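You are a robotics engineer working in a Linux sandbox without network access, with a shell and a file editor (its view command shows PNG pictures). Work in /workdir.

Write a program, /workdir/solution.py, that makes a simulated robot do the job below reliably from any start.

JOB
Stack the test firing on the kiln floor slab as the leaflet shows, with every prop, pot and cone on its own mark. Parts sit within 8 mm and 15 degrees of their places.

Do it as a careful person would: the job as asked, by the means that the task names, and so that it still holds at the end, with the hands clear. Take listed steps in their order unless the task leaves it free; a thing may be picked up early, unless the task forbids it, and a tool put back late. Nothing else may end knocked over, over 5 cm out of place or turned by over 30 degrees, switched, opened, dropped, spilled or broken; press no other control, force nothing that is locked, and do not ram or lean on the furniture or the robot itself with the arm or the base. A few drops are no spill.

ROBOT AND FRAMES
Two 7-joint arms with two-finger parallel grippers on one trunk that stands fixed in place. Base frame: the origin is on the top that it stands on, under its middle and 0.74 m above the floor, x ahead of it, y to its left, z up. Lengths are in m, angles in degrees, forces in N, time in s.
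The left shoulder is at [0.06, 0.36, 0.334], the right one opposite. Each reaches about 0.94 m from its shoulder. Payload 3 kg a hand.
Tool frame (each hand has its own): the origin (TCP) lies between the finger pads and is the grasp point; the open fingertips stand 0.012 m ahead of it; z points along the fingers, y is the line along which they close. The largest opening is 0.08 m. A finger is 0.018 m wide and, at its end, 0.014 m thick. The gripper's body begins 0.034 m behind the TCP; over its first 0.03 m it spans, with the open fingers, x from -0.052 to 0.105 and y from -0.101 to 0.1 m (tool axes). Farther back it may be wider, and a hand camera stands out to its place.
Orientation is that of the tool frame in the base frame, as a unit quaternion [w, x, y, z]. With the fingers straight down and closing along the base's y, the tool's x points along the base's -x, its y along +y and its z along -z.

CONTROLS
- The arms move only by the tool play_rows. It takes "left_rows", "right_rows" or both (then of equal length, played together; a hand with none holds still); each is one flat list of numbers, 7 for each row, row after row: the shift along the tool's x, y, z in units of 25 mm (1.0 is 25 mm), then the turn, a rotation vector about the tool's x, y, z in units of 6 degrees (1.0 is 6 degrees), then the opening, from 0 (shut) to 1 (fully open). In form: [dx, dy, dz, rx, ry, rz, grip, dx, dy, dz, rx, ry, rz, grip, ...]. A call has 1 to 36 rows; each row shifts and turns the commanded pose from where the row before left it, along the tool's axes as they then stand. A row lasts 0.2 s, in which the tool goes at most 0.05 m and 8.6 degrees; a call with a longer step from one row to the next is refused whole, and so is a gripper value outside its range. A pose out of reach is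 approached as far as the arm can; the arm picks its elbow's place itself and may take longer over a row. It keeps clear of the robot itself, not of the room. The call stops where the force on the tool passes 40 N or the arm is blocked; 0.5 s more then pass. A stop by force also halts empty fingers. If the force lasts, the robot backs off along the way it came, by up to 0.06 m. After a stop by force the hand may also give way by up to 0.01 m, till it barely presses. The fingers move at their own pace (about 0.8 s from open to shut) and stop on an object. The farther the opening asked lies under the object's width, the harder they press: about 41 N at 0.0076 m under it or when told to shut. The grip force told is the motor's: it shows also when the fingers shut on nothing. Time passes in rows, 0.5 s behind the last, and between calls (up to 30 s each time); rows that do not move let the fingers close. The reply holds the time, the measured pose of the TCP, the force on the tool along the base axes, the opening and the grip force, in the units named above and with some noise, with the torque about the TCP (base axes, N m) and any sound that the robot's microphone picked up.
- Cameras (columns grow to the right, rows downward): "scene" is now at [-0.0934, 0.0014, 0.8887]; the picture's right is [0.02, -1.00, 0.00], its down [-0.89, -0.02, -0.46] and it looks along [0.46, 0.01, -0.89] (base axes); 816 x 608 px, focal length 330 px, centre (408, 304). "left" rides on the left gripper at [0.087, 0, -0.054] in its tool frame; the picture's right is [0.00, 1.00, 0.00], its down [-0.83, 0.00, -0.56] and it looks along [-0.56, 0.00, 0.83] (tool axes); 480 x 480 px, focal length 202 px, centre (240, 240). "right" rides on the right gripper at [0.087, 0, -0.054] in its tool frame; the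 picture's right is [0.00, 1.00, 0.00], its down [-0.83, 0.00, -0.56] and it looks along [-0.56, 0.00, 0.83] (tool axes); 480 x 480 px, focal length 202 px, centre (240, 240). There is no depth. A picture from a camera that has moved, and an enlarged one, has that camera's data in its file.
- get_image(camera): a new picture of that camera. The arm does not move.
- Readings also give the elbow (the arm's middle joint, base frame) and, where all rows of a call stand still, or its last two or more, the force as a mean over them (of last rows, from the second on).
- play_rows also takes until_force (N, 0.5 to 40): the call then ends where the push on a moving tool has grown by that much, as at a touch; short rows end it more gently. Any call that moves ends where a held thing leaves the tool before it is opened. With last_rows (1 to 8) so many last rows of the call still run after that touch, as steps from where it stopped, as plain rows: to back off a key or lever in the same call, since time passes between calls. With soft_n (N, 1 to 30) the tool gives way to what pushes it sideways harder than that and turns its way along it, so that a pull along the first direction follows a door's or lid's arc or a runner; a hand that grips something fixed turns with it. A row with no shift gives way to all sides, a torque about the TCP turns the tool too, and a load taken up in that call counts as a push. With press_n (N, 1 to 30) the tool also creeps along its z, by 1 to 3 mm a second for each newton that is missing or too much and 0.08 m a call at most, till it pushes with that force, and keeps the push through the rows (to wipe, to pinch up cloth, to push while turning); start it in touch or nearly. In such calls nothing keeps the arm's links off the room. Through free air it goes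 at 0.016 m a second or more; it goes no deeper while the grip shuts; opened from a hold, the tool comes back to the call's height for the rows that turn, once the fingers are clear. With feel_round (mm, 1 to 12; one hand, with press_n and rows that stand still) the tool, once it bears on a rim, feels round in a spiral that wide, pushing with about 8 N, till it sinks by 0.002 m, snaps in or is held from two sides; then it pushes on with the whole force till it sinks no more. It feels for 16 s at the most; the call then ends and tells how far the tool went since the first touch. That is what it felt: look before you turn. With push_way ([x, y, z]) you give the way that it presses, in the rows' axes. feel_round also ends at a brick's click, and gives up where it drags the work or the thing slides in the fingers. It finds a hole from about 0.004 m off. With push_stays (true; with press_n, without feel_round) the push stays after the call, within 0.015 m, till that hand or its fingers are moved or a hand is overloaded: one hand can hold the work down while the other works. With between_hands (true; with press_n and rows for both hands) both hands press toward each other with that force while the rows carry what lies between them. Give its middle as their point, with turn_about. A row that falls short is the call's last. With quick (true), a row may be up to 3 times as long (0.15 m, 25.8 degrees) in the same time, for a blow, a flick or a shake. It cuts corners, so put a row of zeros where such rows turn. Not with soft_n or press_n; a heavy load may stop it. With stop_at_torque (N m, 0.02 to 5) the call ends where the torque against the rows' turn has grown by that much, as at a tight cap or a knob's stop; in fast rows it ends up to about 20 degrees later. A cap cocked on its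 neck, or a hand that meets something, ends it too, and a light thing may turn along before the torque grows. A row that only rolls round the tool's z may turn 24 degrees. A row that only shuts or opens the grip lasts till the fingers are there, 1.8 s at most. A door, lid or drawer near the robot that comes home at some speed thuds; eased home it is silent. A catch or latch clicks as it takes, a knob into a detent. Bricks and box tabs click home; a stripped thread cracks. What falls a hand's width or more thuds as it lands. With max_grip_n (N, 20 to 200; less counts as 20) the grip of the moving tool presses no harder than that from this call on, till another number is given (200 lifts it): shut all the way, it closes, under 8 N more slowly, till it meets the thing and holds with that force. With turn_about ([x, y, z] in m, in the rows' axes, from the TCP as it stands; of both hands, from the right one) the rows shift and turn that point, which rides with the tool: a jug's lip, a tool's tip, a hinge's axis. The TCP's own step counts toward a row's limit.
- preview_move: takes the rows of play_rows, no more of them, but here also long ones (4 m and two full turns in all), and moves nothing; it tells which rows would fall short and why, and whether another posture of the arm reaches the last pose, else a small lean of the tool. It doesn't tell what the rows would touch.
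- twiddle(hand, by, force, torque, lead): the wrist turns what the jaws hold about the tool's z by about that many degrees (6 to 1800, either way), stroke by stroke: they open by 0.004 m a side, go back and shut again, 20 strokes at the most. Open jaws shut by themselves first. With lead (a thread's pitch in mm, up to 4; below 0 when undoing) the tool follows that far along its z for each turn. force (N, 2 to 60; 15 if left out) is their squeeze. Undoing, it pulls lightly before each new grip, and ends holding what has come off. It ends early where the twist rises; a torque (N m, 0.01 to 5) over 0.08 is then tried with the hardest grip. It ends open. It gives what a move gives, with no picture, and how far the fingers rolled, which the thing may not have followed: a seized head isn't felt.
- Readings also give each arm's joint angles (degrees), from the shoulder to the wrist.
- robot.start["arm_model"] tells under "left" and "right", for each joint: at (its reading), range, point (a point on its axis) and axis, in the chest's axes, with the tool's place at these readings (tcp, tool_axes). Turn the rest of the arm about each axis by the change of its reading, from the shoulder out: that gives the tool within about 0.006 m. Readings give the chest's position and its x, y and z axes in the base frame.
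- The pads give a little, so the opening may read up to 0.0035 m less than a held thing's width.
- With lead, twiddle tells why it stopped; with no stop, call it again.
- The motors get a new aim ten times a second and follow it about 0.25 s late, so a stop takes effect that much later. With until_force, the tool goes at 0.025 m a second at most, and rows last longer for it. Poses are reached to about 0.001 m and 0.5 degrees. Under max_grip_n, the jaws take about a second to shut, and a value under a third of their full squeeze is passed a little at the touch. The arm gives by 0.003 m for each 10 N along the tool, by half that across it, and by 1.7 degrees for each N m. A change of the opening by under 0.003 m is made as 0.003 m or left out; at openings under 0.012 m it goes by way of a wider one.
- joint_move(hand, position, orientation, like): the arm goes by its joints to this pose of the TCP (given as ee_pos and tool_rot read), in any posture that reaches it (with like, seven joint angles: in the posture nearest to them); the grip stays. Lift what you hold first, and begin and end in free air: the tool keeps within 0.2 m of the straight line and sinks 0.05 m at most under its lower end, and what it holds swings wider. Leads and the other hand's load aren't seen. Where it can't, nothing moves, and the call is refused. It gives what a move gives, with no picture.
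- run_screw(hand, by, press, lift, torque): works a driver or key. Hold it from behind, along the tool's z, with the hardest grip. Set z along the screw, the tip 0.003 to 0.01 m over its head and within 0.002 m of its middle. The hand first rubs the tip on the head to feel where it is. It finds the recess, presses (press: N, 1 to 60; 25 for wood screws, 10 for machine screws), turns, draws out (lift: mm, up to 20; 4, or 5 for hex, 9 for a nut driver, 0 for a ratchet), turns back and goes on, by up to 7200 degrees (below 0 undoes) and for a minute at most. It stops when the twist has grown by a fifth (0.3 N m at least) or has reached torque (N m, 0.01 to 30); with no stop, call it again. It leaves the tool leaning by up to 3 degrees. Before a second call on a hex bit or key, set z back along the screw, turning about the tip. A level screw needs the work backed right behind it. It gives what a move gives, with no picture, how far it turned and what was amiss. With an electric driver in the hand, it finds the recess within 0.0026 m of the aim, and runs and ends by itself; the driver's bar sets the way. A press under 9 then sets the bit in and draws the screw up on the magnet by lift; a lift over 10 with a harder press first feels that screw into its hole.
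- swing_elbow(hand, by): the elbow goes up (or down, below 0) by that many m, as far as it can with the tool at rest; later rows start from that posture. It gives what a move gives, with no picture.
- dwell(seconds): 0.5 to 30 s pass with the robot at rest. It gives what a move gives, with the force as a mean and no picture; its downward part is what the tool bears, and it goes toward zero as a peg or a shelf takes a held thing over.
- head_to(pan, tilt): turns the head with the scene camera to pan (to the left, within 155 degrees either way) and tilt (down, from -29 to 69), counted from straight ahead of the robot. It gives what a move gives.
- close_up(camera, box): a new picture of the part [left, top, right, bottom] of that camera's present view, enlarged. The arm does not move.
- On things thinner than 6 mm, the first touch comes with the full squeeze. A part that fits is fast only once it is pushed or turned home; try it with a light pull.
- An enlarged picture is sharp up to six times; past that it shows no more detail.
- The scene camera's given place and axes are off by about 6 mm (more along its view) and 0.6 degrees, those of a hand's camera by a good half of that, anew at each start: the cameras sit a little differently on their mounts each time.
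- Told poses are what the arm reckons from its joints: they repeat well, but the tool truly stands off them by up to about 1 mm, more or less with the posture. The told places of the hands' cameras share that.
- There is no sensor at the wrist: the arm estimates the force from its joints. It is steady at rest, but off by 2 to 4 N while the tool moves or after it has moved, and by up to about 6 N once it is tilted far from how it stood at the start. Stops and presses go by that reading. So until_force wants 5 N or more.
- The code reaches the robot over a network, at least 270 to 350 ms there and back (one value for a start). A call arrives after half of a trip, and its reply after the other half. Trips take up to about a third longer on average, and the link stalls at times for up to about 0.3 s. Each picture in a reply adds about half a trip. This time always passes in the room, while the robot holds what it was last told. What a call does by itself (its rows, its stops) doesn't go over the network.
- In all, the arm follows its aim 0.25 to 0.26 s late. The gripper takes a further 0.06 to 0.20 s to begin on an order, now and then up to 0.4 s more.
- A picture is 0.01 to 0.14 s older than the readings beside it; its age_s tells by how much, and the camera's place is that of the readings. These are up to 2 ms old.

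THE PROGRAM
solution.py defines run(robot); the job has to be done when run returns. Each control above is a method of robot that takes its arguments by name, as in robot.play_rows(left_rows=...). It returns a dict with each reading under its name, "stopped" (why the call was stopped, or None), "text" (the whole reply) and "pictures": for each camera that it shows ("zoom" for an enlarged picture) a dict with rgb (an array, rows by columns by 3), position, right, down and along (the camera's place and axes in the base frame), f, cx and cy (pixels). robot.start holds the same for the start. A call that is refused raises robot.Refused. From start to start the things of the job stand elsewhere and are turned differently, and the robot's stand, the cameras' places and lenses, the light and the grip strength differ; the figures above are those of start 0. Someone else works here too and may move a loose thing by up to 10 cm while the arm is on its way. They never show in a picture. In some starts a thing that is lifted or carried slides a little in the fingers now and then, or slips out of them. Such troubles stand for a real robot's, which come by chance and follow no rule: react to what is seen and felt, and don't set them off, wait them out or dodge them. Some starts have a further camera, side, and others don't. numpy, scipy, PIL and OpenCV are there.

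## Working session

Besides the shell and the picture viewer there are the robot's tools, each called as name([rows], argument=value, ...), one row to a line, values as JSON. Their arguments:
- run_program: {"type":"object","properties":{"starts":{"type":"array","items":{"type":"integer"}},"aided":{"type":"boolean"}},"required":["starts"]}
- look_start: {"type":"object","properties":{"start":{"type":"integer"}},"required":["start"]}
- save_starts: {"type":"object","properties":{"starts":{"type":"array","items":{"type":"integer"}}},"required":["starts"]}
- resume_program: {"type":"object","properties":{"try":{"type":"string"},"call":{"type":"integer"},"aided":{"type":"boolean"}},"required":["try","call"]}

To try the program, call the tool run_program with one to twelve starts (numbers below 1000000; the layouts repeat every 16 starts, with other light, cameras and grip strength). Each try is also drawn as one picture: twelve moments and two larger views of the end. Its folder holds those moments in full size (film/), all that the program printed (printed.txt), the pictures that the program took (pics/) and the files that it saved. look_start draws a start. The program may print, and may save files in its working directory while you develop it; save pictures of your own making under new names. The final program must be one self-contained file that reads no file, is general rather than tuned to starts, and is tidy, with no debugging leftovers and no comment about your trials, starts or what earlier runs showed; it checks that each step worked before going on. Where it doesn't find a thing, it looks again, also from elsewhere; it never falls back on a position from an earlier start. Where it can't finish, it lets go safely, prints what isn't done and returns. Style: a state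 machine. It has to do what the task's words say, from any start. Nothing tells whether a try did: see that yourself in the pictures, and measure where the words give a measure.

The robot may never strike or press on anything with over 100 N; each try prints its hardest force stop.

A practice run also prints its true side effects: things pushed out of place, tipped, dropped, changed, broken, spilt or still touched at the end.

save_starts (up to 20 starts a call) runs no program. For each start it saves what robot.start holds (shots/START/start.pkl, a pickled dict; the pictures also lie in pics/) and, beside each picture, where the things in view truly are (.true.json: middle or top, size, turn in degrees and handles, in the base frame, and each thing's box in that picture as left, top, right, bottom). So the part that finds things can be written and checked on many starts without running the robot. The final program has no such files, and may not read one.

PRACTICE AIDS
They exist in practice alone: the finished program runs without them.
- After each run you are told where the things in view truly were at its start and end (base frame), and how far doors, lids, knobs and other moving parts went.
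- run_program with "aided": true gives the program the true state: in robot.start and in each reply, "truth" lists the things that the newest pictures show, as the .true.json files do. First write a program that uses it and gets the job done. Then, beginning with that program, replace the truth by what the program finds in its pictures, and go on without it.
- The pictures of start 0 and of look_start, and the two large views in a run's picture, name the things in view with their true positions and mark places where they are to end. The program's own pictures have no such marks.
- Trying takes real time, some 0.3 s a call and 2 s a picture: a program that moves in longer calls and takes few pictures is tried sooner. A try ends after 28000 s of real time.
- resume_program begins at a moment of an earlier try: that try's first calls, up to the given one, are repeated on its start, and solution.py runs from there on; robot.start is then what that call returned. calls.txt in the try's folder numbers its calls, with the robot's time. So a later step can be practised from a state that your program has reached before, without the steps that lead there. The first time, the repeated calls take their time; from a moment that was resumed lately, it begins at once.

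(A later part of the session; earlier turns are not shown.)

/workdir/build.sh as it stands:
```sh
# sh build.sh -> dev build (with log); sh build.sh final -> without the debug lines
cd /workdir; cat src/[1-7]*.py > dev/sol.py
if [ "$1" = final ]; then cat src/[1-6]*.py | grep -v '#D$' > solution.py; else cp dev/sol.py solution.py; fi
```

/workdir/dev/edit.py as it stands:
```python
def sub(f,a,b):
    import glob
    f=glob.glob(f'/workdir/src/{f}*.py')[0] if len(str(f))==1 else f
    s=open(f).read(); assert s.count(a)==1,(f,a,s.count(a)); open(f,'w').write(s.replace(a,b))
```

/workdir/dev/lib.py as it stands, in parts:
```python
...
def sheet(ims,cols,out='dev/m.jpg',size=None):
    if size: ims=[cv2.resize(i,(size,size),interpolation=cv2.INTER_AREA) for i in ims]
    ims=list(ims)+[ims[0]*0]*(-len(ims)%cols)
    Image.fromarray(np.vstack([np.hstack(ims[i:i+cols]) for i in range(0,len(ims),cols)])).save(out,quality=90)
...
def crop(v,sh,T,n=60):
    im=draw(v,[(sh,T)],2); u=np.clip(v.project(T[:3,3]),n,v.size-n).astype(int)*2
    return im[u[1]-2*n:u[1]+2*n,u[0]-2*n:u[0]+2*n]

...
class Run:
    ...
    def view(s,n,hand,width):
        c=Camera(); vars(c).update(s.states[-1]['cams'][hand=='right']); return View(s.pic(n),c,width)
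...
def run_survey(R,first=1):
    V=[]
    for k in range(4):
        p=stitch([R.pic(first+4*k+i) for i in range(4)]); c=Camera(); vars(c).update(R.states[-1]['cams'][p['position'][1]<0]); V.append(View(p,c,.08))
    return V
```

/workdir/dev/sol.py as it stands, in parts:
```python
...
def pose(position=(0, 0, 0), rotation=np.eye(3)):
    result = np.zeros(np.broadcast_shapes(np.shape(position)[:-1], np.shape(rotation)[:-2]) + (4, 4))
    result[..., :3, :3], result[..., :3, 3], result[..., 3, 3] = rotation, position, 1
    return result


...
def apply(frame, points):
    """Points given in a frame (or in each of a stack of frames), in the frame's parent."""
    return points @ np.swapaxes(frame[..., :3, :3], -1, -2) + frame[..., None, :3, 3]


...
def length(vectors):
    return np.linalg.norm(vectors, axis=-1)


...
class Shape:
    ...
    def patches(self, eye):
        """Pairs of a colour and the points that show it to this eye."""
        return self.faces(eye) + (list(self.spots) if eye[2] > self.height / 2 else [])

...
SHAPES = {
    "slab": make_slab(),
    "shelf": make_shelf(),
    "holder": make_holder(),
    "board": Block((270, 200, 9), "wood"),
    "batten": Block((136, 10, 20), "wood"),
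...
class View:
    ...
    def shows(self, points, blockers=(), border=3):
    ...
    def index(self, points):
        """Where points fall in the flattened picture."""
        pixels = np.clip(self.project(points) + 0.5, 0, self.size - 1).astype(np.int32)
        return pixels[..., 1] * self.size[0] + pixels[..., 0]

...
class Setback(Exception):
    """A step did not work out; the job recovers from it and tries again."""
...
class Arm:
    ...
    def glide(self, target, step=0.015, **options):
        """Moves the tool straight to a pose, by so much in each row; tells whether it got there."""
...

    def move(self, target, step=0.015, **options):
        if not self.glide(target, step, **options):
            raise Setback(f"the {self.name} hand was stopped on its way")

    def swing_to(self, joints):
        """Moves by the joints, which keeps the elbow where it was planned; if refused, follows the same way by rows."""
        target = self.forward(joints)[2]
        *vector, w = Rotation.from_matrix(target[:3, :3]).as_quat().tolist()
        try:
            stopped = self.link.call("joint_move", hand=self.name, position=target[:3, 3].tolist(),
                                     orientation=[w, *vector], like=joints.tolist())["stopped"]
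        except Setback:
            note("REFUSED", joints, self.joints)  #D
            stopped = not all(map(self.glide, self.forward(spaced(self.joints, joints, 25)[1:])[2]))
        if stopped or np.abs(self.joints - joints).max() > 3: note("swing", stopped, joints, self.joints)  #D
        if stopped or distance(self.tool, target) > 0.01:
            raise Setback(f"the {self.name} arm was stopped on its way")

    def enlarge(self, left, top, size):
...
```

```bash
cd /workdir && ls runs/018_start2004 && cat > dev/chk.py <<'EOF'
import sys,numpy as np
# each line: start slabx slaby yaw | name x y z ... (mm)
M=dict(g=[(-27,-47,41.5)],b=[(-27,47,38)],p=[(-56,0,48),(28,48.5,48),(28,-48.5,48)],s=[(0,0,82)],r=[(-26,-42,105)],y=[(-26,42,107)],h=[(46,0,94)],k=[(46,-30,119)],w=[(46,0,119)],t=[(46,30,119)])
for l in sys.stdin:
    if not l.strip(): continue
    a,b=l.split('|'); s,x,y,yaw=map(float,a.split()); c,sn=np.cos(np.radians(yaw-90)),np.sin(np.radians(yaw-90))
    out=[]
    for it in b.split(','):
        n,px,py,pz=it.split(); P=np.array([px,py,pz],float)
        out.append((n,min(np.linalg.norm(P-[x+c*u-sn*v,y+sn*u+c*v,z]) for u,v,z in M[n])))
    print(int(s),'max %.1f |'%max(e for _,e in out),' '.join(f'{n}{e:.1f}' for n,e in out))
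EOF
python3 dev/chk.py <<'EOF'
2009 455 25 98 | p 476 76 48, p 489 -20 48, p 400 16 48, s 456 26 82, g 435 -25 42, b 421 68 38, r 436 -20 105, y 425 64 107, h 502 31 94, k 506 1 119, w 502 31 119, t 497 60 119
2000 362 88 47 | p 350 33 48, p 320 125 48, s 364 88 82, g 311 72 42, b 374 141 38, r 316 75 105, y 373 137 107, h 399 58 94, k 379 36 119, w 399 58 119, t 420 80 119
2004 455 -15 81 | p 476 -66 48, p 401 -6 48, p 491 29 48, s 456 -14 82, g 422 -56 42, b 436 36 38, r 424 -51 105, y 438 31 107, h 501 -22 94, k 496 -52 119, w 501 -21 119, t 506 8 119
2007 450 8 96 | p 395 3 48, p 482 -37 48, p 472 59 48, s 450 8 82, g 428 -41 42, b 417 52 38, r 429 -37 105, y 419 46 107, h 495 11 94, k 499 -19 119, w 496 11 119, t 492 41 119
2006 470 -27 84 | p 503 18 48, p 492 -79 48, p 415 -21 48, s 471 -25 82, g 438 -70 42, b 449 23 38, r 441 -64 105, y 451 19 107, h 517 -32 94, k 514 -61 119, w 517 -32 119, t 520 -2 119
2010 422 80 96 | p 454 34 48, p 367 73 48, p 445 130 48, s 423 80 82, g 399 30 42, b 390 125 38, r 401 36 105, y 392 120 107, h 468 86 94, k 472 57 119, w 468 86 119, t 465 116 119
2013 467 -3 94 | p 499 -50 48, p 411 -7 48, p 492 47 48, s 468 -3 82, g 443 -51 42, b 437 42 38, r 445 -46 105, y 439 37 107, h 514 3 94, k 515 -27 119, w 514 3 119, t 513 33 119
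EOF
grep -n -B6 -A12 "SETBACK" runs/018_start2004/log.txt; grep -h "swing\|REFUSED\|glide" runs/018*/log.txt | head -40
```

```text
calls.txt
film
film.png
log.txt
pics
printed.txt
solution.py
states.pkl
2009 max 1.9 | p0.9 p1.0 p1.3 s1.4 g0.6 b0.8 r0.9 y1.9 h1.5 k1.4 w1.5 t1.3
2000 max 4.2 | p0.7 p1.6 s2.0 g0.9 b0.4 r1.7 y1.5 h3.6 k4.0 w3.6 t4.2
2004 max 2.2 | p1.6 p1.3 p0.9 s1.4 g1.7 b0.5 r1.9 y2.2 h0.6 k0.3 w1.3 t1.0
2007 max 2.0 | p1.1 p1.0 p0.8 s0.0 g0.8 b1.2 r0.7 y1.3 h2.0 k2.0 w1.8 t1.8
2006 max 2.9 | p0.3 p1.1 p0.7 s2.2 g1.1 b1.0 r2.4 y2.9 h1.3 k1.5 w1.3 t1.1
2010 max 2.3 | p1.1 p1.3 p1.2 s1.0 g1.3 b1.1 r0.7 y1.0 h1.2 k2.3 w1.2 t1.4
2013 max 3.6 | p0.9 p0.2 p0.6 s1.0 g1.0 b0.2 r1.2 y0.9 h3.0 k2.7 w3.0 t3.6
308-590 c334 p127 width 37.80 38.36
309-593 c336 p128 follow red <(344.6 302.3 61.2 yaw-179 tilt80.8@-179) e0.93 c1.00 s0.98>  0.02 [0.0 0.1 0.2] 
310-593 c336 p128 == CARRY
311-593 c336 p128 delivery <right red cost 2.7 pitch 15 at [-4.0 -0.0 13.0] open 48 goal (628.1 196.6 26.4 yaw30 tilt81.0@31) spot>
312-593 c336 p128 route right 0.07 0.00
313-596 c337 p128 swing stopped (right hand): the held thing left the tool; the commanded pose is now the measured one [44.7 59.3 0.0 67.8 -5.7 38.8 -161.1] [59.6 71.1 1.2 40.9 -2.5 82.7 -4.1]
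314:596 c337 p128 SETBACK the right arm was stopped on its way
315-596 c337 p128 == RECOVER
316-598 c338 p128 == INSPECT
317-598 c338 p128 route right 0.12 0.00
318-605 c340 p128 swing None [41.2 31.2 0.0 83.7 -0.1 95.1 -180.2] [38.0 31.2 4.3 83.7 -2.0 94.9 -178.9]
319-607 c342 p129 route right 0.25 0.00
320-611 c345 p130 == SURVEY
321-611 c345 p130 route right 0.25 0.00
322-616 c346 p130 swing None [20.9 4.8 0.0 97.3 7.1 96.7 20.6] [28.0 4.7 -7.4 97.3 7.5 96.7 20.0]
323-620 c352 p134 route right 0.42 0.00
324-625 c353 p134 swing None [-14.3 0.9 0.0 101.9 -4.9 96.5 -14.0] [8.1 1.1 -22.5 101.9 -4.6 96.5 -14.3]
325-627 c354 p134 glide None [-1.0 -1.2 0.3]
326-628 c359 p138 route left 0.42 0.00
7 c3 p0 swing None [-14.3 1.0 0.0 101.9 -4.9 96.6 -14.0] [-0.6 1.0 -13.6 101.8 -4.8 96.5 -14.2]
9 c4 p0 glide None [-1.0 -1.2 0.1]
11 c5 p0 swing None [20.9 4.8 0.0 97.2 7.1 96.7 20.6] [16.5 4.8 4.6 97.2 6.8 96.7 20.9]
17 c12 p4 swing None [-14.3 0.9 0.0 101.9 -4.9 96.6 -14.0] [-2.6 0.8 -12.0 102.1 -4.6 96.5 -14.3]
19 c13 p4 glide None [1.4 -1.1 -0.3]
24 c19 p8 swing None [20.9 4.8 0.0 97.2 7.1 96.7 20.6] [16.9 4.6 4.1 97.5 6.9 96.4 20.9]
31 c26 p12 swing None [-14.3 1.0 0.0 101.9 -4.9 96.6 -14.0] [-2.1 0.9 -12.3 102.0 -4.9 96.5 -14.1]
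32 c27 p12 glide None [1.1 0.7 0.2]
54 c39 p18 swing None [37.3 -7.3 0.0 151.3 0.0 36.0 65.3] [42.2 -7.3 -5.1 151.4 -1.0 35.7 65.9]
60 c42 p19 swing None [-14.3 0.9 0.0 101.9 -4.9 96.6 -14.0] [9.3 1.0 -23.9 101.8 -4.4 96.5 -14.5]
66 c44 p19 swing None [55.1 5.4 0.0 136.1 0.0 38.5 -192.8] [48.6 5.5 6.4 136.1 -0.7 38.6 -192.3]
143 c74 p30 swing None [-14.3 1.0 0.0 101.9 -4.9 96.6 -14.0] [-8.4 1.0 -5.9 101.8 -5.0 96.6 -13.9]
165 c88 p35 swing None [50.9 2.9 0.0 149.7 -9.8 42.3 -16.1] [46.8 2.9 4.0 149.8 -9.9 42.3 -16.2]
172 c94 p38 glide stopped in row 5 (left hand): the force on the tool changed by as much as was asked; the commanded pose now lies on the row's line, as far along as the tool got [0.2 -0.2 0.5]
182 c100 p40 swing None [-14.3 0.9 0.0 101.9 -4.9 96.6 -14.0] [2.1 0.7 -16.6 102.1 -4.6 96.3 -14.2]
248 c146 p59 swing None [-14.3 1.0 0.0 101.9 -4.9 96.6 -14.0] [-7.1 1.1 -7.3 101.6 -4.6 96.8 -14.0]
300 c178 p71 glide None [0.7 -0.9 -0.8]
315 c187 p74 glide None [-0.5 0.2 1.1]
363 c221 p87 glide None [-0.4 -0.9 -0.8]
407 c250 p98 swing None [41.8 -4.9 0.0 144.5 -0.0 40.4 87.1] [38.4 -4.9 3.4 144.5 0.8 40.3 86.5]
461 c287 p113 swing None [-14.3 0.9 0.0 101.9 -4.9 96.6 -14.0] [12.9 0.9 -27.5 102.0 -4.6 96.4 -14.5]
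499 c311 p122 swing None [-14.3 1.0 0.0 101.9 -4.9 96.6 -14.0] [-8.3 1.1 -6.0 101.8 -4.5 96.5 -14.1]
501 c312 p122 glide None [-0.9 -1.5 0.0]
536 c334 p131 swing None [28.6 3.4 0.0 125.2 17.8 76.9 -151.5] [33.6 3.3 -5.0 125.3 17.9 77.0 -151.8]
540 c337 p132 swing None [47.7 9.2 0.0 116.7 -7.2 83.3 -191.7] [41.6 9.4 6.4 116.6 -8.1 83.6 -191.1]
547 c340 p133 swing None [-14.3 0.9 0.0 101.9 -4.9 96.6 -14.0] [4.1 1.0 -18.6 102.0 -4.5 96.6 -14.4]
7 c3 p0 swing None [-14.3 0.9 0.0 101.9 -4.9 96.5 -14.0] [-5.5 0.9 -8.8 101.9 -4.7 96.5 -14.1]
10 c5 p0 swing None [20.9 4.8 0.0 97.3 7.1 96.7 20.6] [15.9 4.7 5.3 97.3 6.7 96.6 21.0]
18 c12 p4 swing None [-14.3 0.9 0.0 101.9 -4.9 96.5 -14.0] [-3.0 0.9 -11.2 102.0 -4.8 96.4 -14.0]
20 c13 p4 glide None [-0.9 1.5 -0.5]
26 c19 p8 swing None [20.9 4.8 0.0 97.3 7.1 96.7 20.6] [12.7 4.7 8.5 97.4 6.5 96.6 21.0]
34 c26 p12 swing None [-14.3 0.9 0.0 101.9 -4.9 96.5 -14.0] [-6.0 1.0 -8.4 101.8 -4.8 96.7 -14.2]
63 c42 p19 swing None [-14.3 0.9 0.0 101.9 -4.9 96.5 -14.0] [-1.4 1.0 -13.0 101.9 -4.8 96.6 -14.1]
68 c44 p19 swing None [37.1 6.8 0.0 134.1 0.0 39.1 105.7] [32.9 6.9 4.3 134.0 -0.8 39.3 106.2]
148 c74 p30 swing None [-14.3 0.9 0.0 101.9 -4.9 96.5 -14.0] [-4.8 1.0 -9.6 101.9 -4.7 96.6 -14.2]
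190 c96 p37 swing None [8.0 10.3 0.0 142.4 -1.5 27.5 17.1] [11.1 10.3 -2.9 142.3 -0.5 27.4 16.4]
246 c130 p50 glide None [-1.1 -0.9 0.1]
259 c138 p53 swing None [-14.3 0.9 0.0 101.9 -4.9 96.5 -14.0] [-6.8 0.9 -7.7 101.9 -4.5 96.6 -14.0]
295 c161 p61 glide None [0.0 -1.2 -0.8]
325 c179 p69 swing None [41.2 31.1 0.0 83.9 -0.1 95.0 -180.2] [38.1 31.0 3.9 84.1 -1.6 94.8 -178.9]
```

View /workdir/runs/018_start2000/film.png

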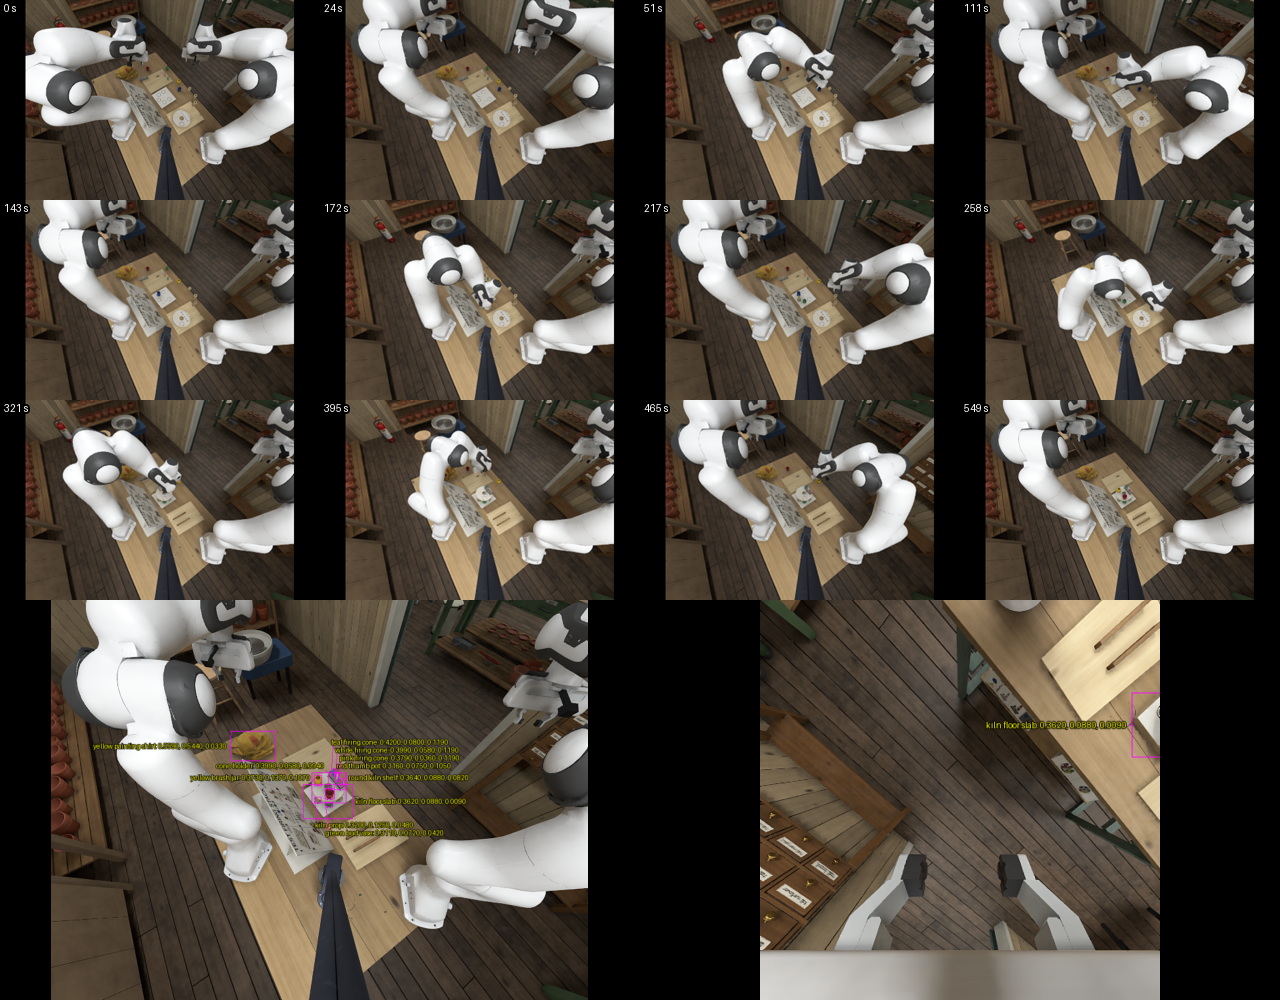

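```bash
cd /workdir && cat > dev/e1.py <<'EOF'
from edit import sub
sub(4,'''    def move(self, target, step=0.015, **options):
        if not self.glide(target, step, **options):
            raise Setback(f"the {self.name} hand was stopped on its way")
''','''    def shortfall(self):
        return Setback(self.link.readings["stopped"] or f"the {self.name} hand did not get to its aim")

    def move(self, target, step=0.015):
        if not self.glide(target, step):
            raise self.shortfall()
''')
sub(4,'''            raise Setback(f"the {self.name} arm was stopped on its way")
''','''            raise self.shortfall()
''')
EOF
python3 dev/e1.py && grep -n "\.move(" src/*.py | grep "=" ; sh build.sh
```

```text
(no output)
```

run_program(starts=[3009,3010,3011,3013,3016,3019,3020])

```text
start 3009: the program ran to its end; ended at 578 s after 358 calls; force stops 0; side effects: none; picture: runs/019_start3009/film.png
truly, at the start (base frame, m): kiln floor slab middle [0.46, 0.008, 0.009], turned 81.0 degrees; kiln prop middle [0.626, -0.379, 0.03], turned 9.0 degrees; kiln prop middle [0.623, 0.041, 0.03], turned 109.0 degrees; kiln prop middle [0.67, -0.263, 0.03], turned 146.0 degrees; round kiln shelf middle [0.458, -0.24, 0.033], turned 90.0 degrees; green bud vase middle [0.277, 0.316, 0.024], turned -67.0 degrees; blue test beaker middle [0.669, 0.24, 0.02], turned 113.0 degrees; red thumb pot middle [0.64, 0.104, 0.019], turned -177.0 degrees; yellow brush jar middle [0.435, 0.32, 0.03], turned -70.0 degrees; cone holder middle [0.639, -0.056, 0.008], turned 160.0 degrees; pink firing cone middle [0.6, 0.24, 0.037], turned 90.0 degrees; white firing cone middle [0.6, 0.295, 0.037], turned 90.0 degrees; teal firing cone middle [0.6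, 0.185, 0.037], turned 90.0 degrees; kiln furniture board middle [0.5, -0.24, 0.015], turned 90.0 degrees; test ware board middle [0.5, 0.24, 0.005], turned 90.0 degrees; firing leaflet middle [0.229, -0.003, 0.133], turned 93.0 degrees
truly, at the end (base frame, m): kiln floor slab middle [0.46, 0.008, 0.009], turned 81.0 degrees; kiln prop middle [0.48, -0.044, 0.048], turned 24.0 degrees; kiln prop middle [0.405, 0.018, 0.048], turned 109.0 degrees; kiln prop middle [0.495, 0.051, 0.048], turned 146.0 degrees; round kiln shelf middle [0.46, 0.008, 0.082], turned 81.0 degrees; green bud vase middle [0.425, -0.035, 0.042], turned -141.0 degrees; blue test beaker middle [0.44, 0.058, 0.038], turned 172.0 degrees; red thumb pot middle [0.428, -0.029, 0.105], turned -88.0 degrees; yellow brush jar middle [0.442, 0.053, 0.107], turned 170.0 degrees; cone holder middle [0.504, 0.001, 0.094], turned 81.0 degrees; pink firing cone middle [0.5, -0.029, 0.119], turned 61.0 degrees; white firing cone middle [0.505, 0.0, 0.119], turned 45.0 degrees; teal firing cone middle [0.509, 0.031, 0.119], turned 1.0 degrees
The test firing is stacked.

start 3010: the program ran to its end; ended at 557 s after 330 calls; force stops 0; side effects: none; picture: runs/019_start3010/film.png
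truly, at the start (base frame, m): kiln floor slab middle [0.452, 0.016, 0.009], turned 87.0 degrees; kiln prop middle [0.677, -0.121, 0.03], turned -143.0 degrees; kiln prop middle [0.633, -0.018, 0.03], turned 106.0 degrees; kiln prop middle [0.671, -0.227, 0.03], turned -127.0 degrees; round kiln shelf middle [0.456, -0.239, 0.033], turned 91.0 degrees; green bud vase middle [0.561, 0.374, 0.024], turned 137.0 degrees; blue test beaker middle [0.573, 0.291, 0.029], turned -167.0 degrees; red thumb pot middle [0.396, 0.253, 0.028], turned -61.0 degrees; yellow brush jar middle [0.41, 0.431, 0.021], turned -84.0 degrees; cone holder middle [0.582, 0.211, 0.017], turned -90.0 degrees; pink firing cone middle [0.617, 0.233, 0.037], turned 91.0 degrees; white firing cone middle [0.616, 0.288, 0.037], turned 91.0 degrees; teal firing cone middle [0.618, 0.178, 0.037], turned 91.0 degrees; kiln furniture board middle [0.498, -0.238, 0.015], turned 91.0 degrees; test ware board middle [0.517, 0.231, 0.005], turned 91.0 degrees; firing leaflet middle [0.227, 0.006, 0.133], turned 89.0 degrees
truly, at the end (base frame, m): kiln floor slab middle [0.452, 0.016, 0.009], turned 87.0 degrees; kiln prop middle [0.482, 0.063, 0.048], turned -143.0 degrees; kiln prop middle [0.396, 0.019, 0.048], turned -45.0 degrees; kiln prop middle [0.477, -0.034, 0.048], turned -97.0 degrees; round kiln shelf middle [0.452, 0.017, 0.082], turned 87.0 degrees; green bud vase middle [0.423, -0.029, 0.042], turned -89.0 degrees; blue test beaker middle [0.427, 0.064, 0.038], turned 103.0 degrees; red thumb pot middle [0.424, -0.024, 0.105], turned 28.0 degrees; yellow brush jar middle [0.428, 0.061, 0.107], turned -99.0 degrees; cone holder middle [0.498, 0.016, 0.094], turned 88.0 degrees; pink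 firing cone middle [0.498, -0.013, 0.119], turned 61.0 degrees; white firing cone middle [0.499, 0.016, 0.119], turned 30.0 degrees; teal firing cone middle [0.499, 0.046, 0.119], turned 91.0 degrees
The test firing is stacked.

start 3011: the program ran to its end; ended at 611 s after 350 calls; force stops 0; side effects: none; picture: runs/019_start3011/film.png
truly, at the start (base frame, m): kiln floor slab middle [0.45, 0.023, 0.009], turned 88.0 degrees; kiln prop middle [0.612, -0.359, 0.03], turned -161.0 degrees; kiln prop middle [0.689, -0.156, 0.03], turned -64.0 degrees; kiln prop middle [0.635, -0.203, 0.039], turned 127.0 degrees; round kiln shelf middle [0.47, -0.231, 0.033], turned 91.0 degrees; green bud vase middle [0.647, 0.068, 0.024], turned 33.0 degrees; blue test beaker middle [0.612, -0.03, 0.02], turned -133.0 degrees; red thumb pot middle [0.469, 0.408, 0.019], turned 52.0 degrees; yellow brush jar middle [0.666, 0.352, 0.021], turned 29.0 degrees; cone holder middle [0.357, 0.276, 0.017], turned -73.0 degrees; pink firing cone middle [0.588, 0.243, 0.037], turned 90.0 degrees; white firing cone middle [0.587, 0.298, 0.037], turned 90.0 degrees; teal firing cone middle [0.588, 0.188, 0.037], turned 90.0 degrees; kiln furniture board middle [0.512, -0.23, 0.015], turned 91.0 degrees; test ware board middle [0.488, 0.242, 0.005], turned 90.0 degrees; yellow painting shirt middle [0.261, 0.48, 0.033], its own corners (two of the hem, then the upper outer ends) [[0.345, 0.49, 0.002], [0.275, 0.476, 0.001], [0.216, 0.578, 0.001], [0.321, 0.406, 0.001]], the middle of its top edge [0.174, 0.506, 0.002], 21% lying open
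truly, at the end (base frame, m): kiln floor slab middle [0.45, 0.023, 0.009], turned 88.0 degrees; kiln prop middle [0.475, -0.026, 0.048], turned 94.0 degrees; kiln prop middle [0.48, 0.071, 0.048], turned 26.0 degrees; kiln prop middle [0.394, 0.025, 0.048], turned -173.0 degrees; round kiln shelf middle [0.45, 0.024, 0.082], turned 88.0 degrees; green bud vase middle [0.421, -0.023, 0.042], turned -102.0 degrees; blue test beaker middle [0.424, 0.071, 0.038], turned 151.0 degrees; red thumb pot middle [0.422, -0.016, 0.105], turned -128.0 degrees; yellow brush jar middle [0.426, 0.067, 0.107], turned 73.0 degrees; cone holder middle [0.496, 0.024, 0.094], turned 87.0 degrees; pink firing cone middle [0.494, -0.006, 0.119], turned 61.0 degrees; white firing cone middle [0.495, 0.024, 0.119], turned 30.0 degrees; teal firing cone middle [0.497, 0.054, 0.119], turned 90.0 degrees
The test firing is stacked.

start 3013: the program ran to its end; ended at 615 s after 365 calls; force stops 0; side effects: none; picture: runs/019_start3013/film.png
truly, at the start (base frame, m): kiln floor slab middle [0.468, 0.001, 0.009], turned 79.0 degrees; kiln prop middle [0.671, -0.255, 0.03], turned 170.0 degrees; kiln prop middle [0.631, 0.078, 0.03], turned -90.0 degrees; kiln prop middle [0.653, -0.025, 0.03], turned -84.0 degrees; round kiln shelf middle [0.45, -0.249, 0.033], turned 92.0 degrees; green bud vase middle [0.435, 0.152, 0.033], turned -65.0 degrees; blue test beaker middle [0.657, -0.086, 0.02], turned 91.0 degrees; red thumb pot middle [0.343, 0.356, 0.019], turned -58.0 degrees; yellow brush jar middle [0.694, 0.133, 0.015], turned 89.0 degrees; cone holder middle [0.538, 0.181, 0.017], turned -99.0 degrees; pink firing cone middle [0.611, 0.234, 0.037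], turned 89.0 degrees; white firing cone middle [0.612, 0.289, 0.037], turned 89.0 degrees; teal firing cone middle [0.61, 0.179, 0.037], turned 89.0 degrees; test ware board middle [0.511, 0.237, 0.005], turned 89.0 degrees; kiln furniture board middle [0.492, -0.248, 0.015], turned 92.0 degrees; firing leaflet middle [0.237, -0.019, 0.133], turned 90.0 degrees
truly, at the end (base frame, m): kiln floor slab middle [0.468, 0.001, 0.009], turned 79.0 degrees; kiln prop middle [0.487, -0.05, 0.048], turned 50.0 degrees; kiln prop middle [0.414, 0.012, 0.048], turned 30.0 degrees; kiln prop middle [0.505, 0.044, 0.048], turned 6.0 degrees; round kiln shelf middle [0.469, 0.001, 0.082], turned 79.0 degrees; green bud vase middle [0.433, -0.039, 0.042], turned 115.0 degrees; blue test beaker middle [0.451, 0.053, 0.038], turned 167.0 degrees; red thumb pot middle [0.435, -0.035, 0.105], turned -130.0 degrees; yellow brush jar middle [0.451, 0.047, 0.107], turned -122.0 degrees; cone holder middle [0.514, -0.007, 0.094], turned 79.0 degrees; pink firing cone middle [0.509, -0.037, 0.119], turned 62.0 degrees; white firing cone middle [0.514, -0.007, 0.119], turned 104.0 degrees; teal firing cone middle [0.52, 0.023, 0.119], turned -121.0 degrees
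The test firing is stacked.

start 3016: the program ran to its end; ended at 543 s after 333 calls; force stops 0; side effects: none; picture: runs/019_start3016/film.png
truly, at the start (base frame, m): kiln floor slab middle [0.471, 0.001, 0.009], turned 94.0 degrees; kiln prop middle [0.609, -0.237, 0.039], turned -176.0 degrees; kiln prop middle [0.573, -0.404, 0.03], turned 31.0 degrees; kiln prop middle [0.678, -0.108, 0.03], turned 56.0 degrees; round kiln shelf middle [0.458, -0.229, 0.033], turned 86.0 degrees; green bud vase middle [0.441, 0.277, 0.033], turned -139.0 degrees; blue test beaker middle [0.651, -0.004, 0.02], turned -61.0 degrees; red thumb pot middle [0.396, 0.181, 0.028], turned -72.0 degrees; yellow brush jar middle [0.625, 0.096, 0.021], turned 149.0 degrees; cone holder middle [0.521, 0.185, 0.017], turned -12.0 degrees; pink firing cone middle [0.592, 0.257, 0.037], turned 89.0 degrees; white firing cone middle [0.593, 0.312, 0.037], turned 89.0 degrees; teal firing cone middle [0.591, 0.202, 0.037], turned 89.0 degrees; test ware board middle [0.492, 0.259, 0.005], turned 89.0 degrees; kiln furniture board middle [0.5, -0.231, 0.015], turned 86.0 degrees; yellow painting shirt middle [0.261, 0.48, 0.033], its own corners (two of the hem, then the upper outer ends) [[0.345, 0.49, 0.002], [0.275, 0.476, 0.001], [0.216, 0.578, 0.001], [0.321, 0.406, 0.001]], the middle of its top edge [0.174, 0.506, 0.002], 21% lying open
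truly, at the end (base frame, m): kiln floor slab middle [0.471, 0.001, 0.009], turned 94.0 degrees; kiln prop middle [0.502, -0.045, 0.048], turned -29.0 degrees; kiln prop middle [0.415, -0.003, 0.048], turned -34.0 degrees; round kiln shelf middle [0.472, 0.002, 0.082], turned 94.0 degrees; green bud vase middle [0.447, -0.047, 0.042], turned -125.0 degrees; blue test beaker middle [0.44, 0.047, 0.038], turned 44.0 degrees; red thumb pot middle [0.449, -0.041, 0.105], turned -73.0 degrees; yellow brush jar middle [0.444, 0.042, 0.107], turned 104.0 degrees; cone holder middle [0.517, 0.004, 0.094], turned 95.0 degrees; pink firing cone middle [0.519, -0.026, 0.119], turned 56.0 degrees; white firing cone middle [0.517, 0.005, 0.119], turned 57.0 degrees; teal firing cone middle [0.514, 0.034, 0.119], turned 163.0 degrees
The test firing is stacked.

start 3019: the program ran to its end; ended at 834 s after 541 calls; force stops 0; side effects: none; picture: runs/019_start3019/film.png
truly, at the start (base frame, m): kiln floor slab middle [0.449, 0.116, 0.009], turned 88.0 degrees; kiln prop middle [0.674, -0.14, 0.03], turned -153.0 degrees; kiln prop middle [0.648, -0.012, 0.03], turned -38.0 degrees; kiln prop middle [0.611, -0.284, 0.03], turned 100.0 degrees; round kiln shelf middle [0.458, -0.14, 0.033], turned 90.0 degrees; green bud vase middle [0.384, 0.364, 0.033], turned 56.0 degrees; blue test beaker middle [0.662, 0.248, 0.02], turned 152.0 degrees; red thumb pot middle [0.66, 0.399, 0.019], turned -72.0 degrees; yellow brush jar middle [0.321, 0.434, 0.021], turned -29.0 degrees; cone holder middle [0.651, 0.101, 0.008], turned -64.0 degrees; pink firing cone middle [0.612, 0.376, 0.037], turned 98.0 degrees; white firing cone middle [0.604,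 0.431, 0.037], turned 98.0 degrees; teal firing cone middle [0.619, 0.322, 0.037], turned 98.0 degrees; kiln furniture board middle [0.5, -0.14, 0.015], turned 90.0 degrees; test ware board middle [0.513, 0.362, 0.005], turned 98.0 degrees; firing leaflet middle [0.228, 0.115, 0.133], turned 89.0 degrees
truly, at the end (base frame, m): kiln floor slab middle [0.449, 0.116, 0.009], turned 88.0 degrees; kiln prop middle [0.479, 0.164, 0.048], turned -64.0 degrees; kiln prop middle [0.393, 0.117, 0.048], turned 7.0 degrees; kiln prop middle [0.476, 0.067, 0.048], turned 146.0 degrees; round kiln shelf middle [0.451, 0.117, 0.082], turned 88.0 degrees; green bud vase middle [0.42, 0.07, 0.042], turned 1.0 degrees; blue test beaker middle [0.422, 0.164, 0.038], turned 153.0 degrees; red thumb pot middle [0.66, 0.399, 0.019], turned -72.0 degrees; yellow brush jar middle [0.321, 0.434, 0.021], turned -29.0 degrees; cone holder middle [0.497, 0.113, 0.094], turned 88.0 degrees; pink firing cone middle [0.496, 0.082, 0.119], turned 89.0 degrees; white firing cone middle [0.497, 0.112, 0.119], turned 38.0 degrees; teal firing cone middle [0.498, 0.142, 0.119], turned 53.0 degrees; test ware board middle [0.513, 0.362, 0.005], turned 98.0 degrees
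Setback: the fingers did not close on the cone holder
Not done; not on their marks: yellow jar, red pot.

start 3020: the program ran to its end; ended at 595 s after 341 calls; force stops 0; side effects: none; picture: runs/019_start3020/film.png
truly, at the start (base frame, m): kiln floor slab middle [0.454, 0.024, 0.009], turned 84.0 degrees; kiln prop middle [0.694, 0.079, 0.03], turned -170.0 degrees; kiln prop middle [0.592, -0.435, 0.03], turned 157.0 degrees; kiln prop middle [0.437, -0.42, 0.03], turned -75.0 degrees; round kiln shelf middle [0.478, -0.226, 0.033], turned 99.0 degrees; green bud vase middle [0.526, 0.187, 0.033], turned 129.0 degrees; blue test beaker middle [0.437, 0.381, 0.02], turned -163.0 degrees; red thumb pot middle [0.597, 0.468, 0.019], turned -160.0 degrees; yellow brush jar middle [0.411, 0.435, 0.021], turned -94.0 degrees; cone holder middle [0.66, 0.178, 0.008], turned 94.0 degrees; pink firing cone middle [0.6, 0.24, 0.037], turned 90.0 degrees; white firing cone middle [0.6, 0.295, 0.037], turned 90.0 degrees; teal firing cone middle [0.6, 0.185, 0.037], turned 90.0 degrees; kiln furniture board middle [0.519, -0.22, 0.015], turned 99.0 degrees; test ware board middle [0.5, 0.24, 0.005], turned 90.0 degrees; firing leaflet middle [0.223, 0.014, 0.133], turned 93.0 degrees
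truly, at the end (base frame, m): kiln floor slab middle [0.454, 0.024, 0.009], turned 84.0 degrees; kiln prop middle [0.399, 0.03, 0.048], turned 40.0 degrees; kiln prop middle [0.476, -0.027, 0.048], turned -128.0 degrees; kiln prop middle [0.487, 0.069, 0.048], turned -75.0 degrees; round kiln shelf middle [0.456, 0.025, 0.082], turned 84.0 degrees; green bud vase middle [0.423, -0.019, 0.042], turned -95.0 degrees; blue test beaker middle [0.433, 0.073, 0.038], turned -164.0 degrees; red thumb pot middle [0.427, -0.014, 0.105], turned -160.0 degrees; yellow brush jar middle [0.434, 0.07, 0.107], turned -169.0 degrees; cone holder middle [0.501, 0.018, 0.094], turned 84.0 degrees; pink firing cone middle [0.497, -0.012, 0.119], turned 60.0 degrees; white firing cone middle [0.501, 0.019, 0.119], turned 46.0 degrees; teal firing cone middle [0.504, 0.048, 0.119], turned 75.0 degrees
truly, parts that move: green mailer left inner wall turns from 90 (shut) to 0 (open) degrees: 0 at the start, 0 to 0 on the way, 0 at the end
The test firing is stacked.
```

```bash
cd /workdir && python3 dev/chk.py <<'EOF'
3009 460 8 81 | p 480 -44 48, p 405 18 48, p 495 51 48, s 460 8 82, g 425 -35 42, b 440 58 38, r 428 -29 105, y 442 53 107, h 504 1 94, k 500 -29 119, w 505 0 119, t 509 31 119
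3010 452 16 87 | p 482 63 48, p 396 19 48, p 477 -34 48, s 452 17 82, g 423 -29 42, b 427 64 38, r 424 -24 105, y 428 61 107, h 498 16 94, k 498 -13 119, w 499 16 119, t 499 46 119
3011 450 23 88 | p 475 -26 48, p 480 71 48, p 394 25 48, s 450 24 82, g 421 -23 42, b 424 71 38, r 422 -16 105, y 426 67 107, h 496 24 94, k 494 -6 119, w 495 24 119, t 497 54 119
3013 468 1 79 | p 487 -50 48, p 414 12 48, p 505 44 48, s 469 1 82, g 433 -39 42, b 451 53 38, r 435 -35 105, y 451 47 107, h 514 -7 94, k 509 -37 119, w 514 -7 119, t 520 23 119
3016 471 1 94 | p 502 -45 48, p 415 -3 48, s 472 2 82, g 447 -47 42, b 440 47 38, r 449 -41 105, y 444 42 107, h 517 4 94, k 519 -26 119, w 517 5 119, t 514 34 119
3020 454 24 84 | p 399 30 48, p 476 -27 48, p 487 69 48, s 456 25 82, g 423 -19 42, b 433 73 38, r 427 -14 105, y 434 70 107, h 501 18 94, k 497 -12 119, w 501 19 119, t 504 48 119
EOF
grep -v "route\|swing None\|glide None" runs/019_start3019/log.txt | grep -n "yellow\|== \(SURVEY\|TAKE\|INSPECT\|RECOVER\|FINISH\)\|SETBACK\|holder\|leaflet\|board" | cut -c1-200
```

```text
3009 max 1.4 | p0.3 p1.3 p0.6 s0.0 g1.4 b0.9 r0.5 y1.2 h1.4 k0.8 w0.9 t1.3
3010 max 3.7 | p0.5 p0.1 p0.4 s1.0 g0.8 b0.6 r0.6 y1.7 h2.4 k3.7 w2.6 t2.5
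3011 max 2.8 | p1.4 p0.6 p0.1 s1.0 g0.6 b0.7 r2.1 y1.2 h2.6 k2.7 w2.8 t2.6
3013 max 2.1 | p2.1 p1.0 p0.8 s1.0 g1.2 b0.9 r0.6 y0.5 h1.1 k1.6 w1.1 t1.7
3016 max 2.1 | p0.5 p0.2 s1.4 g1.0 b1.3 r2.0 y2.1 h0.2 k0.3 w0.8 t0.8
3020 max 3.4 | p0.7 p0.8 p0.3 s2.2 g1.3 b1.1 r3.4 y2.1 h1.7 k1.4 w1.3 t1.5
2:5 c2 p0 == SURVEY
4:39 c32 p16 leaflet <(251.9 123.5 130.6 yaw-2 tilt61.0@-2) e0.32 c0.95 s0.48>
10:83 c52 p22 leaflet <(252.5 114.5 130.6 yaw-1 tilt61.0@-1) e0.70 c1.00 s0.47>
11:83 c52 p22 == TAKE_STOCK
13:83 c52 p22 board 1.07 <(499.9 -140.0 4.5 yaw0 tilt0.0) e0.81 c0.74 s1.00>
14:83 c52 p22 board 0.92 <(512.6 362.5 4.5 yaw8 tilt0.0) e0.78 c1.00 s1.00>
15:83 c52 p22 seek holder 0.86 (650.8 101.4 8.0 yaw-154 tilt0.0) 
19:83 c52 p22 seek yellow 0.40 None 
26:83 c52 p22 == SURVEY
27:143 c82 p38 == TAKE_STOCK
28:143 c82 p38 seek yellow 0.40 None 
29:143 c82 p38 == SURVEY
30:179 c112 p54 == TAKE_STOCK
31:179 c112 p54 seek yellow 0.62 (319.9 434.7 21.0 yaw0 tilt0.0) 
52:223 c139 p64 review yellow <(320.7 434.6 21.0 yaw0 tilt0.0) e0.88 c0.36 s1.00> 0.83 was 
53:223 c140 p65 track yellow <(320.7 434.6 21.0 yaw0 tilt0.0) e0.94 c0.31 s1.00> [0.8 -0.1 -0.0] 
54:223 c140 p65 seek yellow 0.40 None 
56:223 c140 p65 == SURVEY
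57:257 c168 p81 == TAKE_STOCK
58:257 c168 p81 seek yellow 0.40 None 
59:257 c168 p81 == SURVEY
60:293 c198 p97 == TAKE_STOCK
61:293 c198 p97 seek yellow 0.40 None 
62:293 c198 p97 == SURVEY
63:329 c228 p113 == TAKE_STOCK
64:329 c228 p113 seek yellow 0.40 None 
130:472 c313 p145 == INSPECT
148:520 c342 p155 transfer <right holder cost 2.6 pitch 0 at [0.0 0.0 3.7] open 38 goal (495.7 115.0 93.2 yaw-2 tilt0.0) MARK>
150:532 c349 p157 track holder <(651.2 100.1 8.0 yaw-154 tilt0.0) e0.96 c0.93 s1.00> [0.4 -1.4 0.0] 
153:545 c353 p157 SETBACK the fingers did not close on the cone holder
154:545 c353 p157 == RECOVER
155:545 c353 p157 == INSPECT
156:558 c359 p159 == SURVEY
157:591 c387 p175 == TAKE_STOCK
158:591 c387 p175 review holder <(654.5 97.2 8.0 yaw-155 tilt0.0) e0.13 c0.31 s1.00> 4.40 was 
159:591 c387 p175 seek holder 0.88 (658.1 27.5 8.0 yaw-153 tilt0.0) 
160:591 c387 p175 seek yellow 0.40 None 
161:591 c387 p175 == SURVEY
162:638 c417 p191 == TAKE_STOCK
163:638 c417 p191 seek yellow 0.40 None 
164:638 c417 p191 == SURVEY
165:674 c447 p207 == TAKE_STOCK
166:674 c447 p207 seek yellow 0.40 None 
168:674 c447 p207 transfer <right holder cost 2.3 pitch 0 at [0.0 0.0 3.7] open 38 goal (495.7 115.0 93.2 yaw-2 tilt0.0) MARK>
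170:686 c452 p209 track holder <(658.2 26.2 8.0 yaw-153 tilt0.0) e0.95 c0.92 s1.00> [0.1 -1.3 0.0] 
173:695 c456 p210 follow holder <(658.7 26.2 52.1 yaw-153 tilt0.3) e0.95 c0.90 s0.96>  0.01 [-0.0 0.1 -1.0] 
175:695 c456 p210 delivery <right holder cost 3.1 pitch 0 at [0.0 0.0 3.7] open 38 goal (495.7 115.0 93.2 yaw-2 tilt0.0) MARK>
177:703 c460 p211 follow holder <(495.4 115.1 138.4 yaw-2 tilt0.3) e0.93 c0.93 s0.97>  0.05 [-0.0 0.6 0.0] 
179:708 c463 p213 follow holder <(495.1 115.9 97.7 yaw-2 tilt0.4) e0.95 c0.93 s0.97>  0.01 [-0.0 -0.1 0.2] 
182:714 c468 p215 track holder <(496.6 116.4 93.1 yaw-1 tilt0.0) e0.92 c0.93 s1.00> [1.0 0.2 -0.1] 
194:740 c484 p220 realign holder <(496.5 114.5 93.1 yaw-2 tilt0.0) e0.98 c0.92 s0.60> [-0.1 -1.9 0.0] 
196:743 c487 p222 realign holder <(496.8 114.3 93.1 yaw-2 tilt0.0) e0.98 c0.92 s0.31> [0.3 -0.2 0.0] 
211:777 c507 p229 realign holder <(496.5 113.6 93.1 yaw-2 tilt0.0) e0.86 c0.89 s0.85> [-0.4 -0.7 0.0] 
213:781 c510 p231 realign holder <(496.6 113.7 93.1 yaw-2 tilt0.0) e0.95 c0.79 s0.49> [0.1 0.1 0.0] 
228:815 c530 p238 realign holder <(496.7 112.7 93.1 yaw-2 tilt0.0) e0.75 c0.90 s0.74> [0.1 -1.1 0.0] 
230:818 c533 p240 realign holder <(496.3 112.7 93.1 yaw-2 tilt0.0) e0.74 c0.82 s0.58> [-0.5 0.0 0.0] 
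235:828 c539 p242 == FINISH
```

View /workdir/runs/019_start3019/film.png

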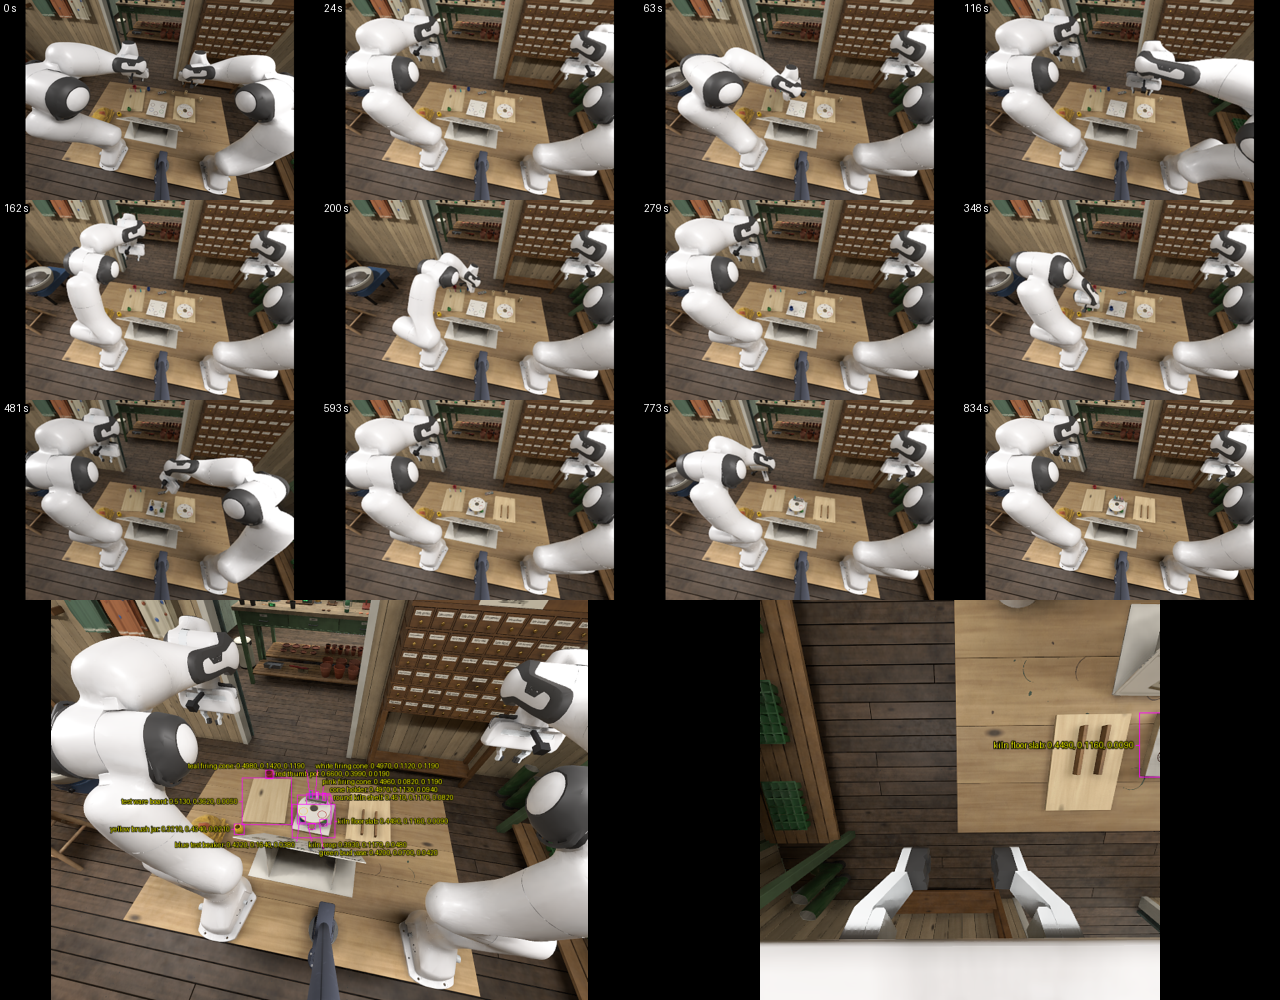

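```bash
cd /workdir && cat > dev/t23.py <<'EOF'
from lib import *
R=Run('019_start3019')
for c in R.states[-1]['cams']: print(c['white'])
T=pose([.3207,.4346,.021]); sh=SHAPES['yellow']
ims=[]
V=[R.view(64,'left',.045),R.view(65,'left',.045)]+run_survey(R,1)
for v in V:
    hsv=cv2.cvtColor(v.smooth+1,cv2.COLOR_RGB2HSV).reshape(-1,3)
    for col,P in sh.patches((v.eye-T[:3,3])):
        P=apply(T,P); P=P[v.shows(P)]
        if len(P): print(col,len(P),np.percentile(hsv[v.index(P)],[10,50,90],axis=0).T.round(2).tolist())
    if v.shows(T[None,:3,3])[0]: ims.append(cv2.resize(crop(v,sh,T,min(200,int(v.focal*.05/length(v.eye-T[:3,3])))),(400,400)))
sheet(ims,len(ims))
EOF
python3 dev/t23.py
```

```text
[1. 1. 1.]
[1.05 1.01 0.94]
yellow 25 [[48.73, 59.94, 60.11], [0.65, 0.69, 0.8], [254.29, 255.69, 255.97]]
yellow 40 [[43.67, 53.85, 59.91], [0.64, 0.77, 0.83], [177.03, 248.76, 249.3]]
yellow 30 [[40.65, 59.76, 59.97], [0.65, 0.68, 0.96], [63.93, 255.6, 255.93]]
```

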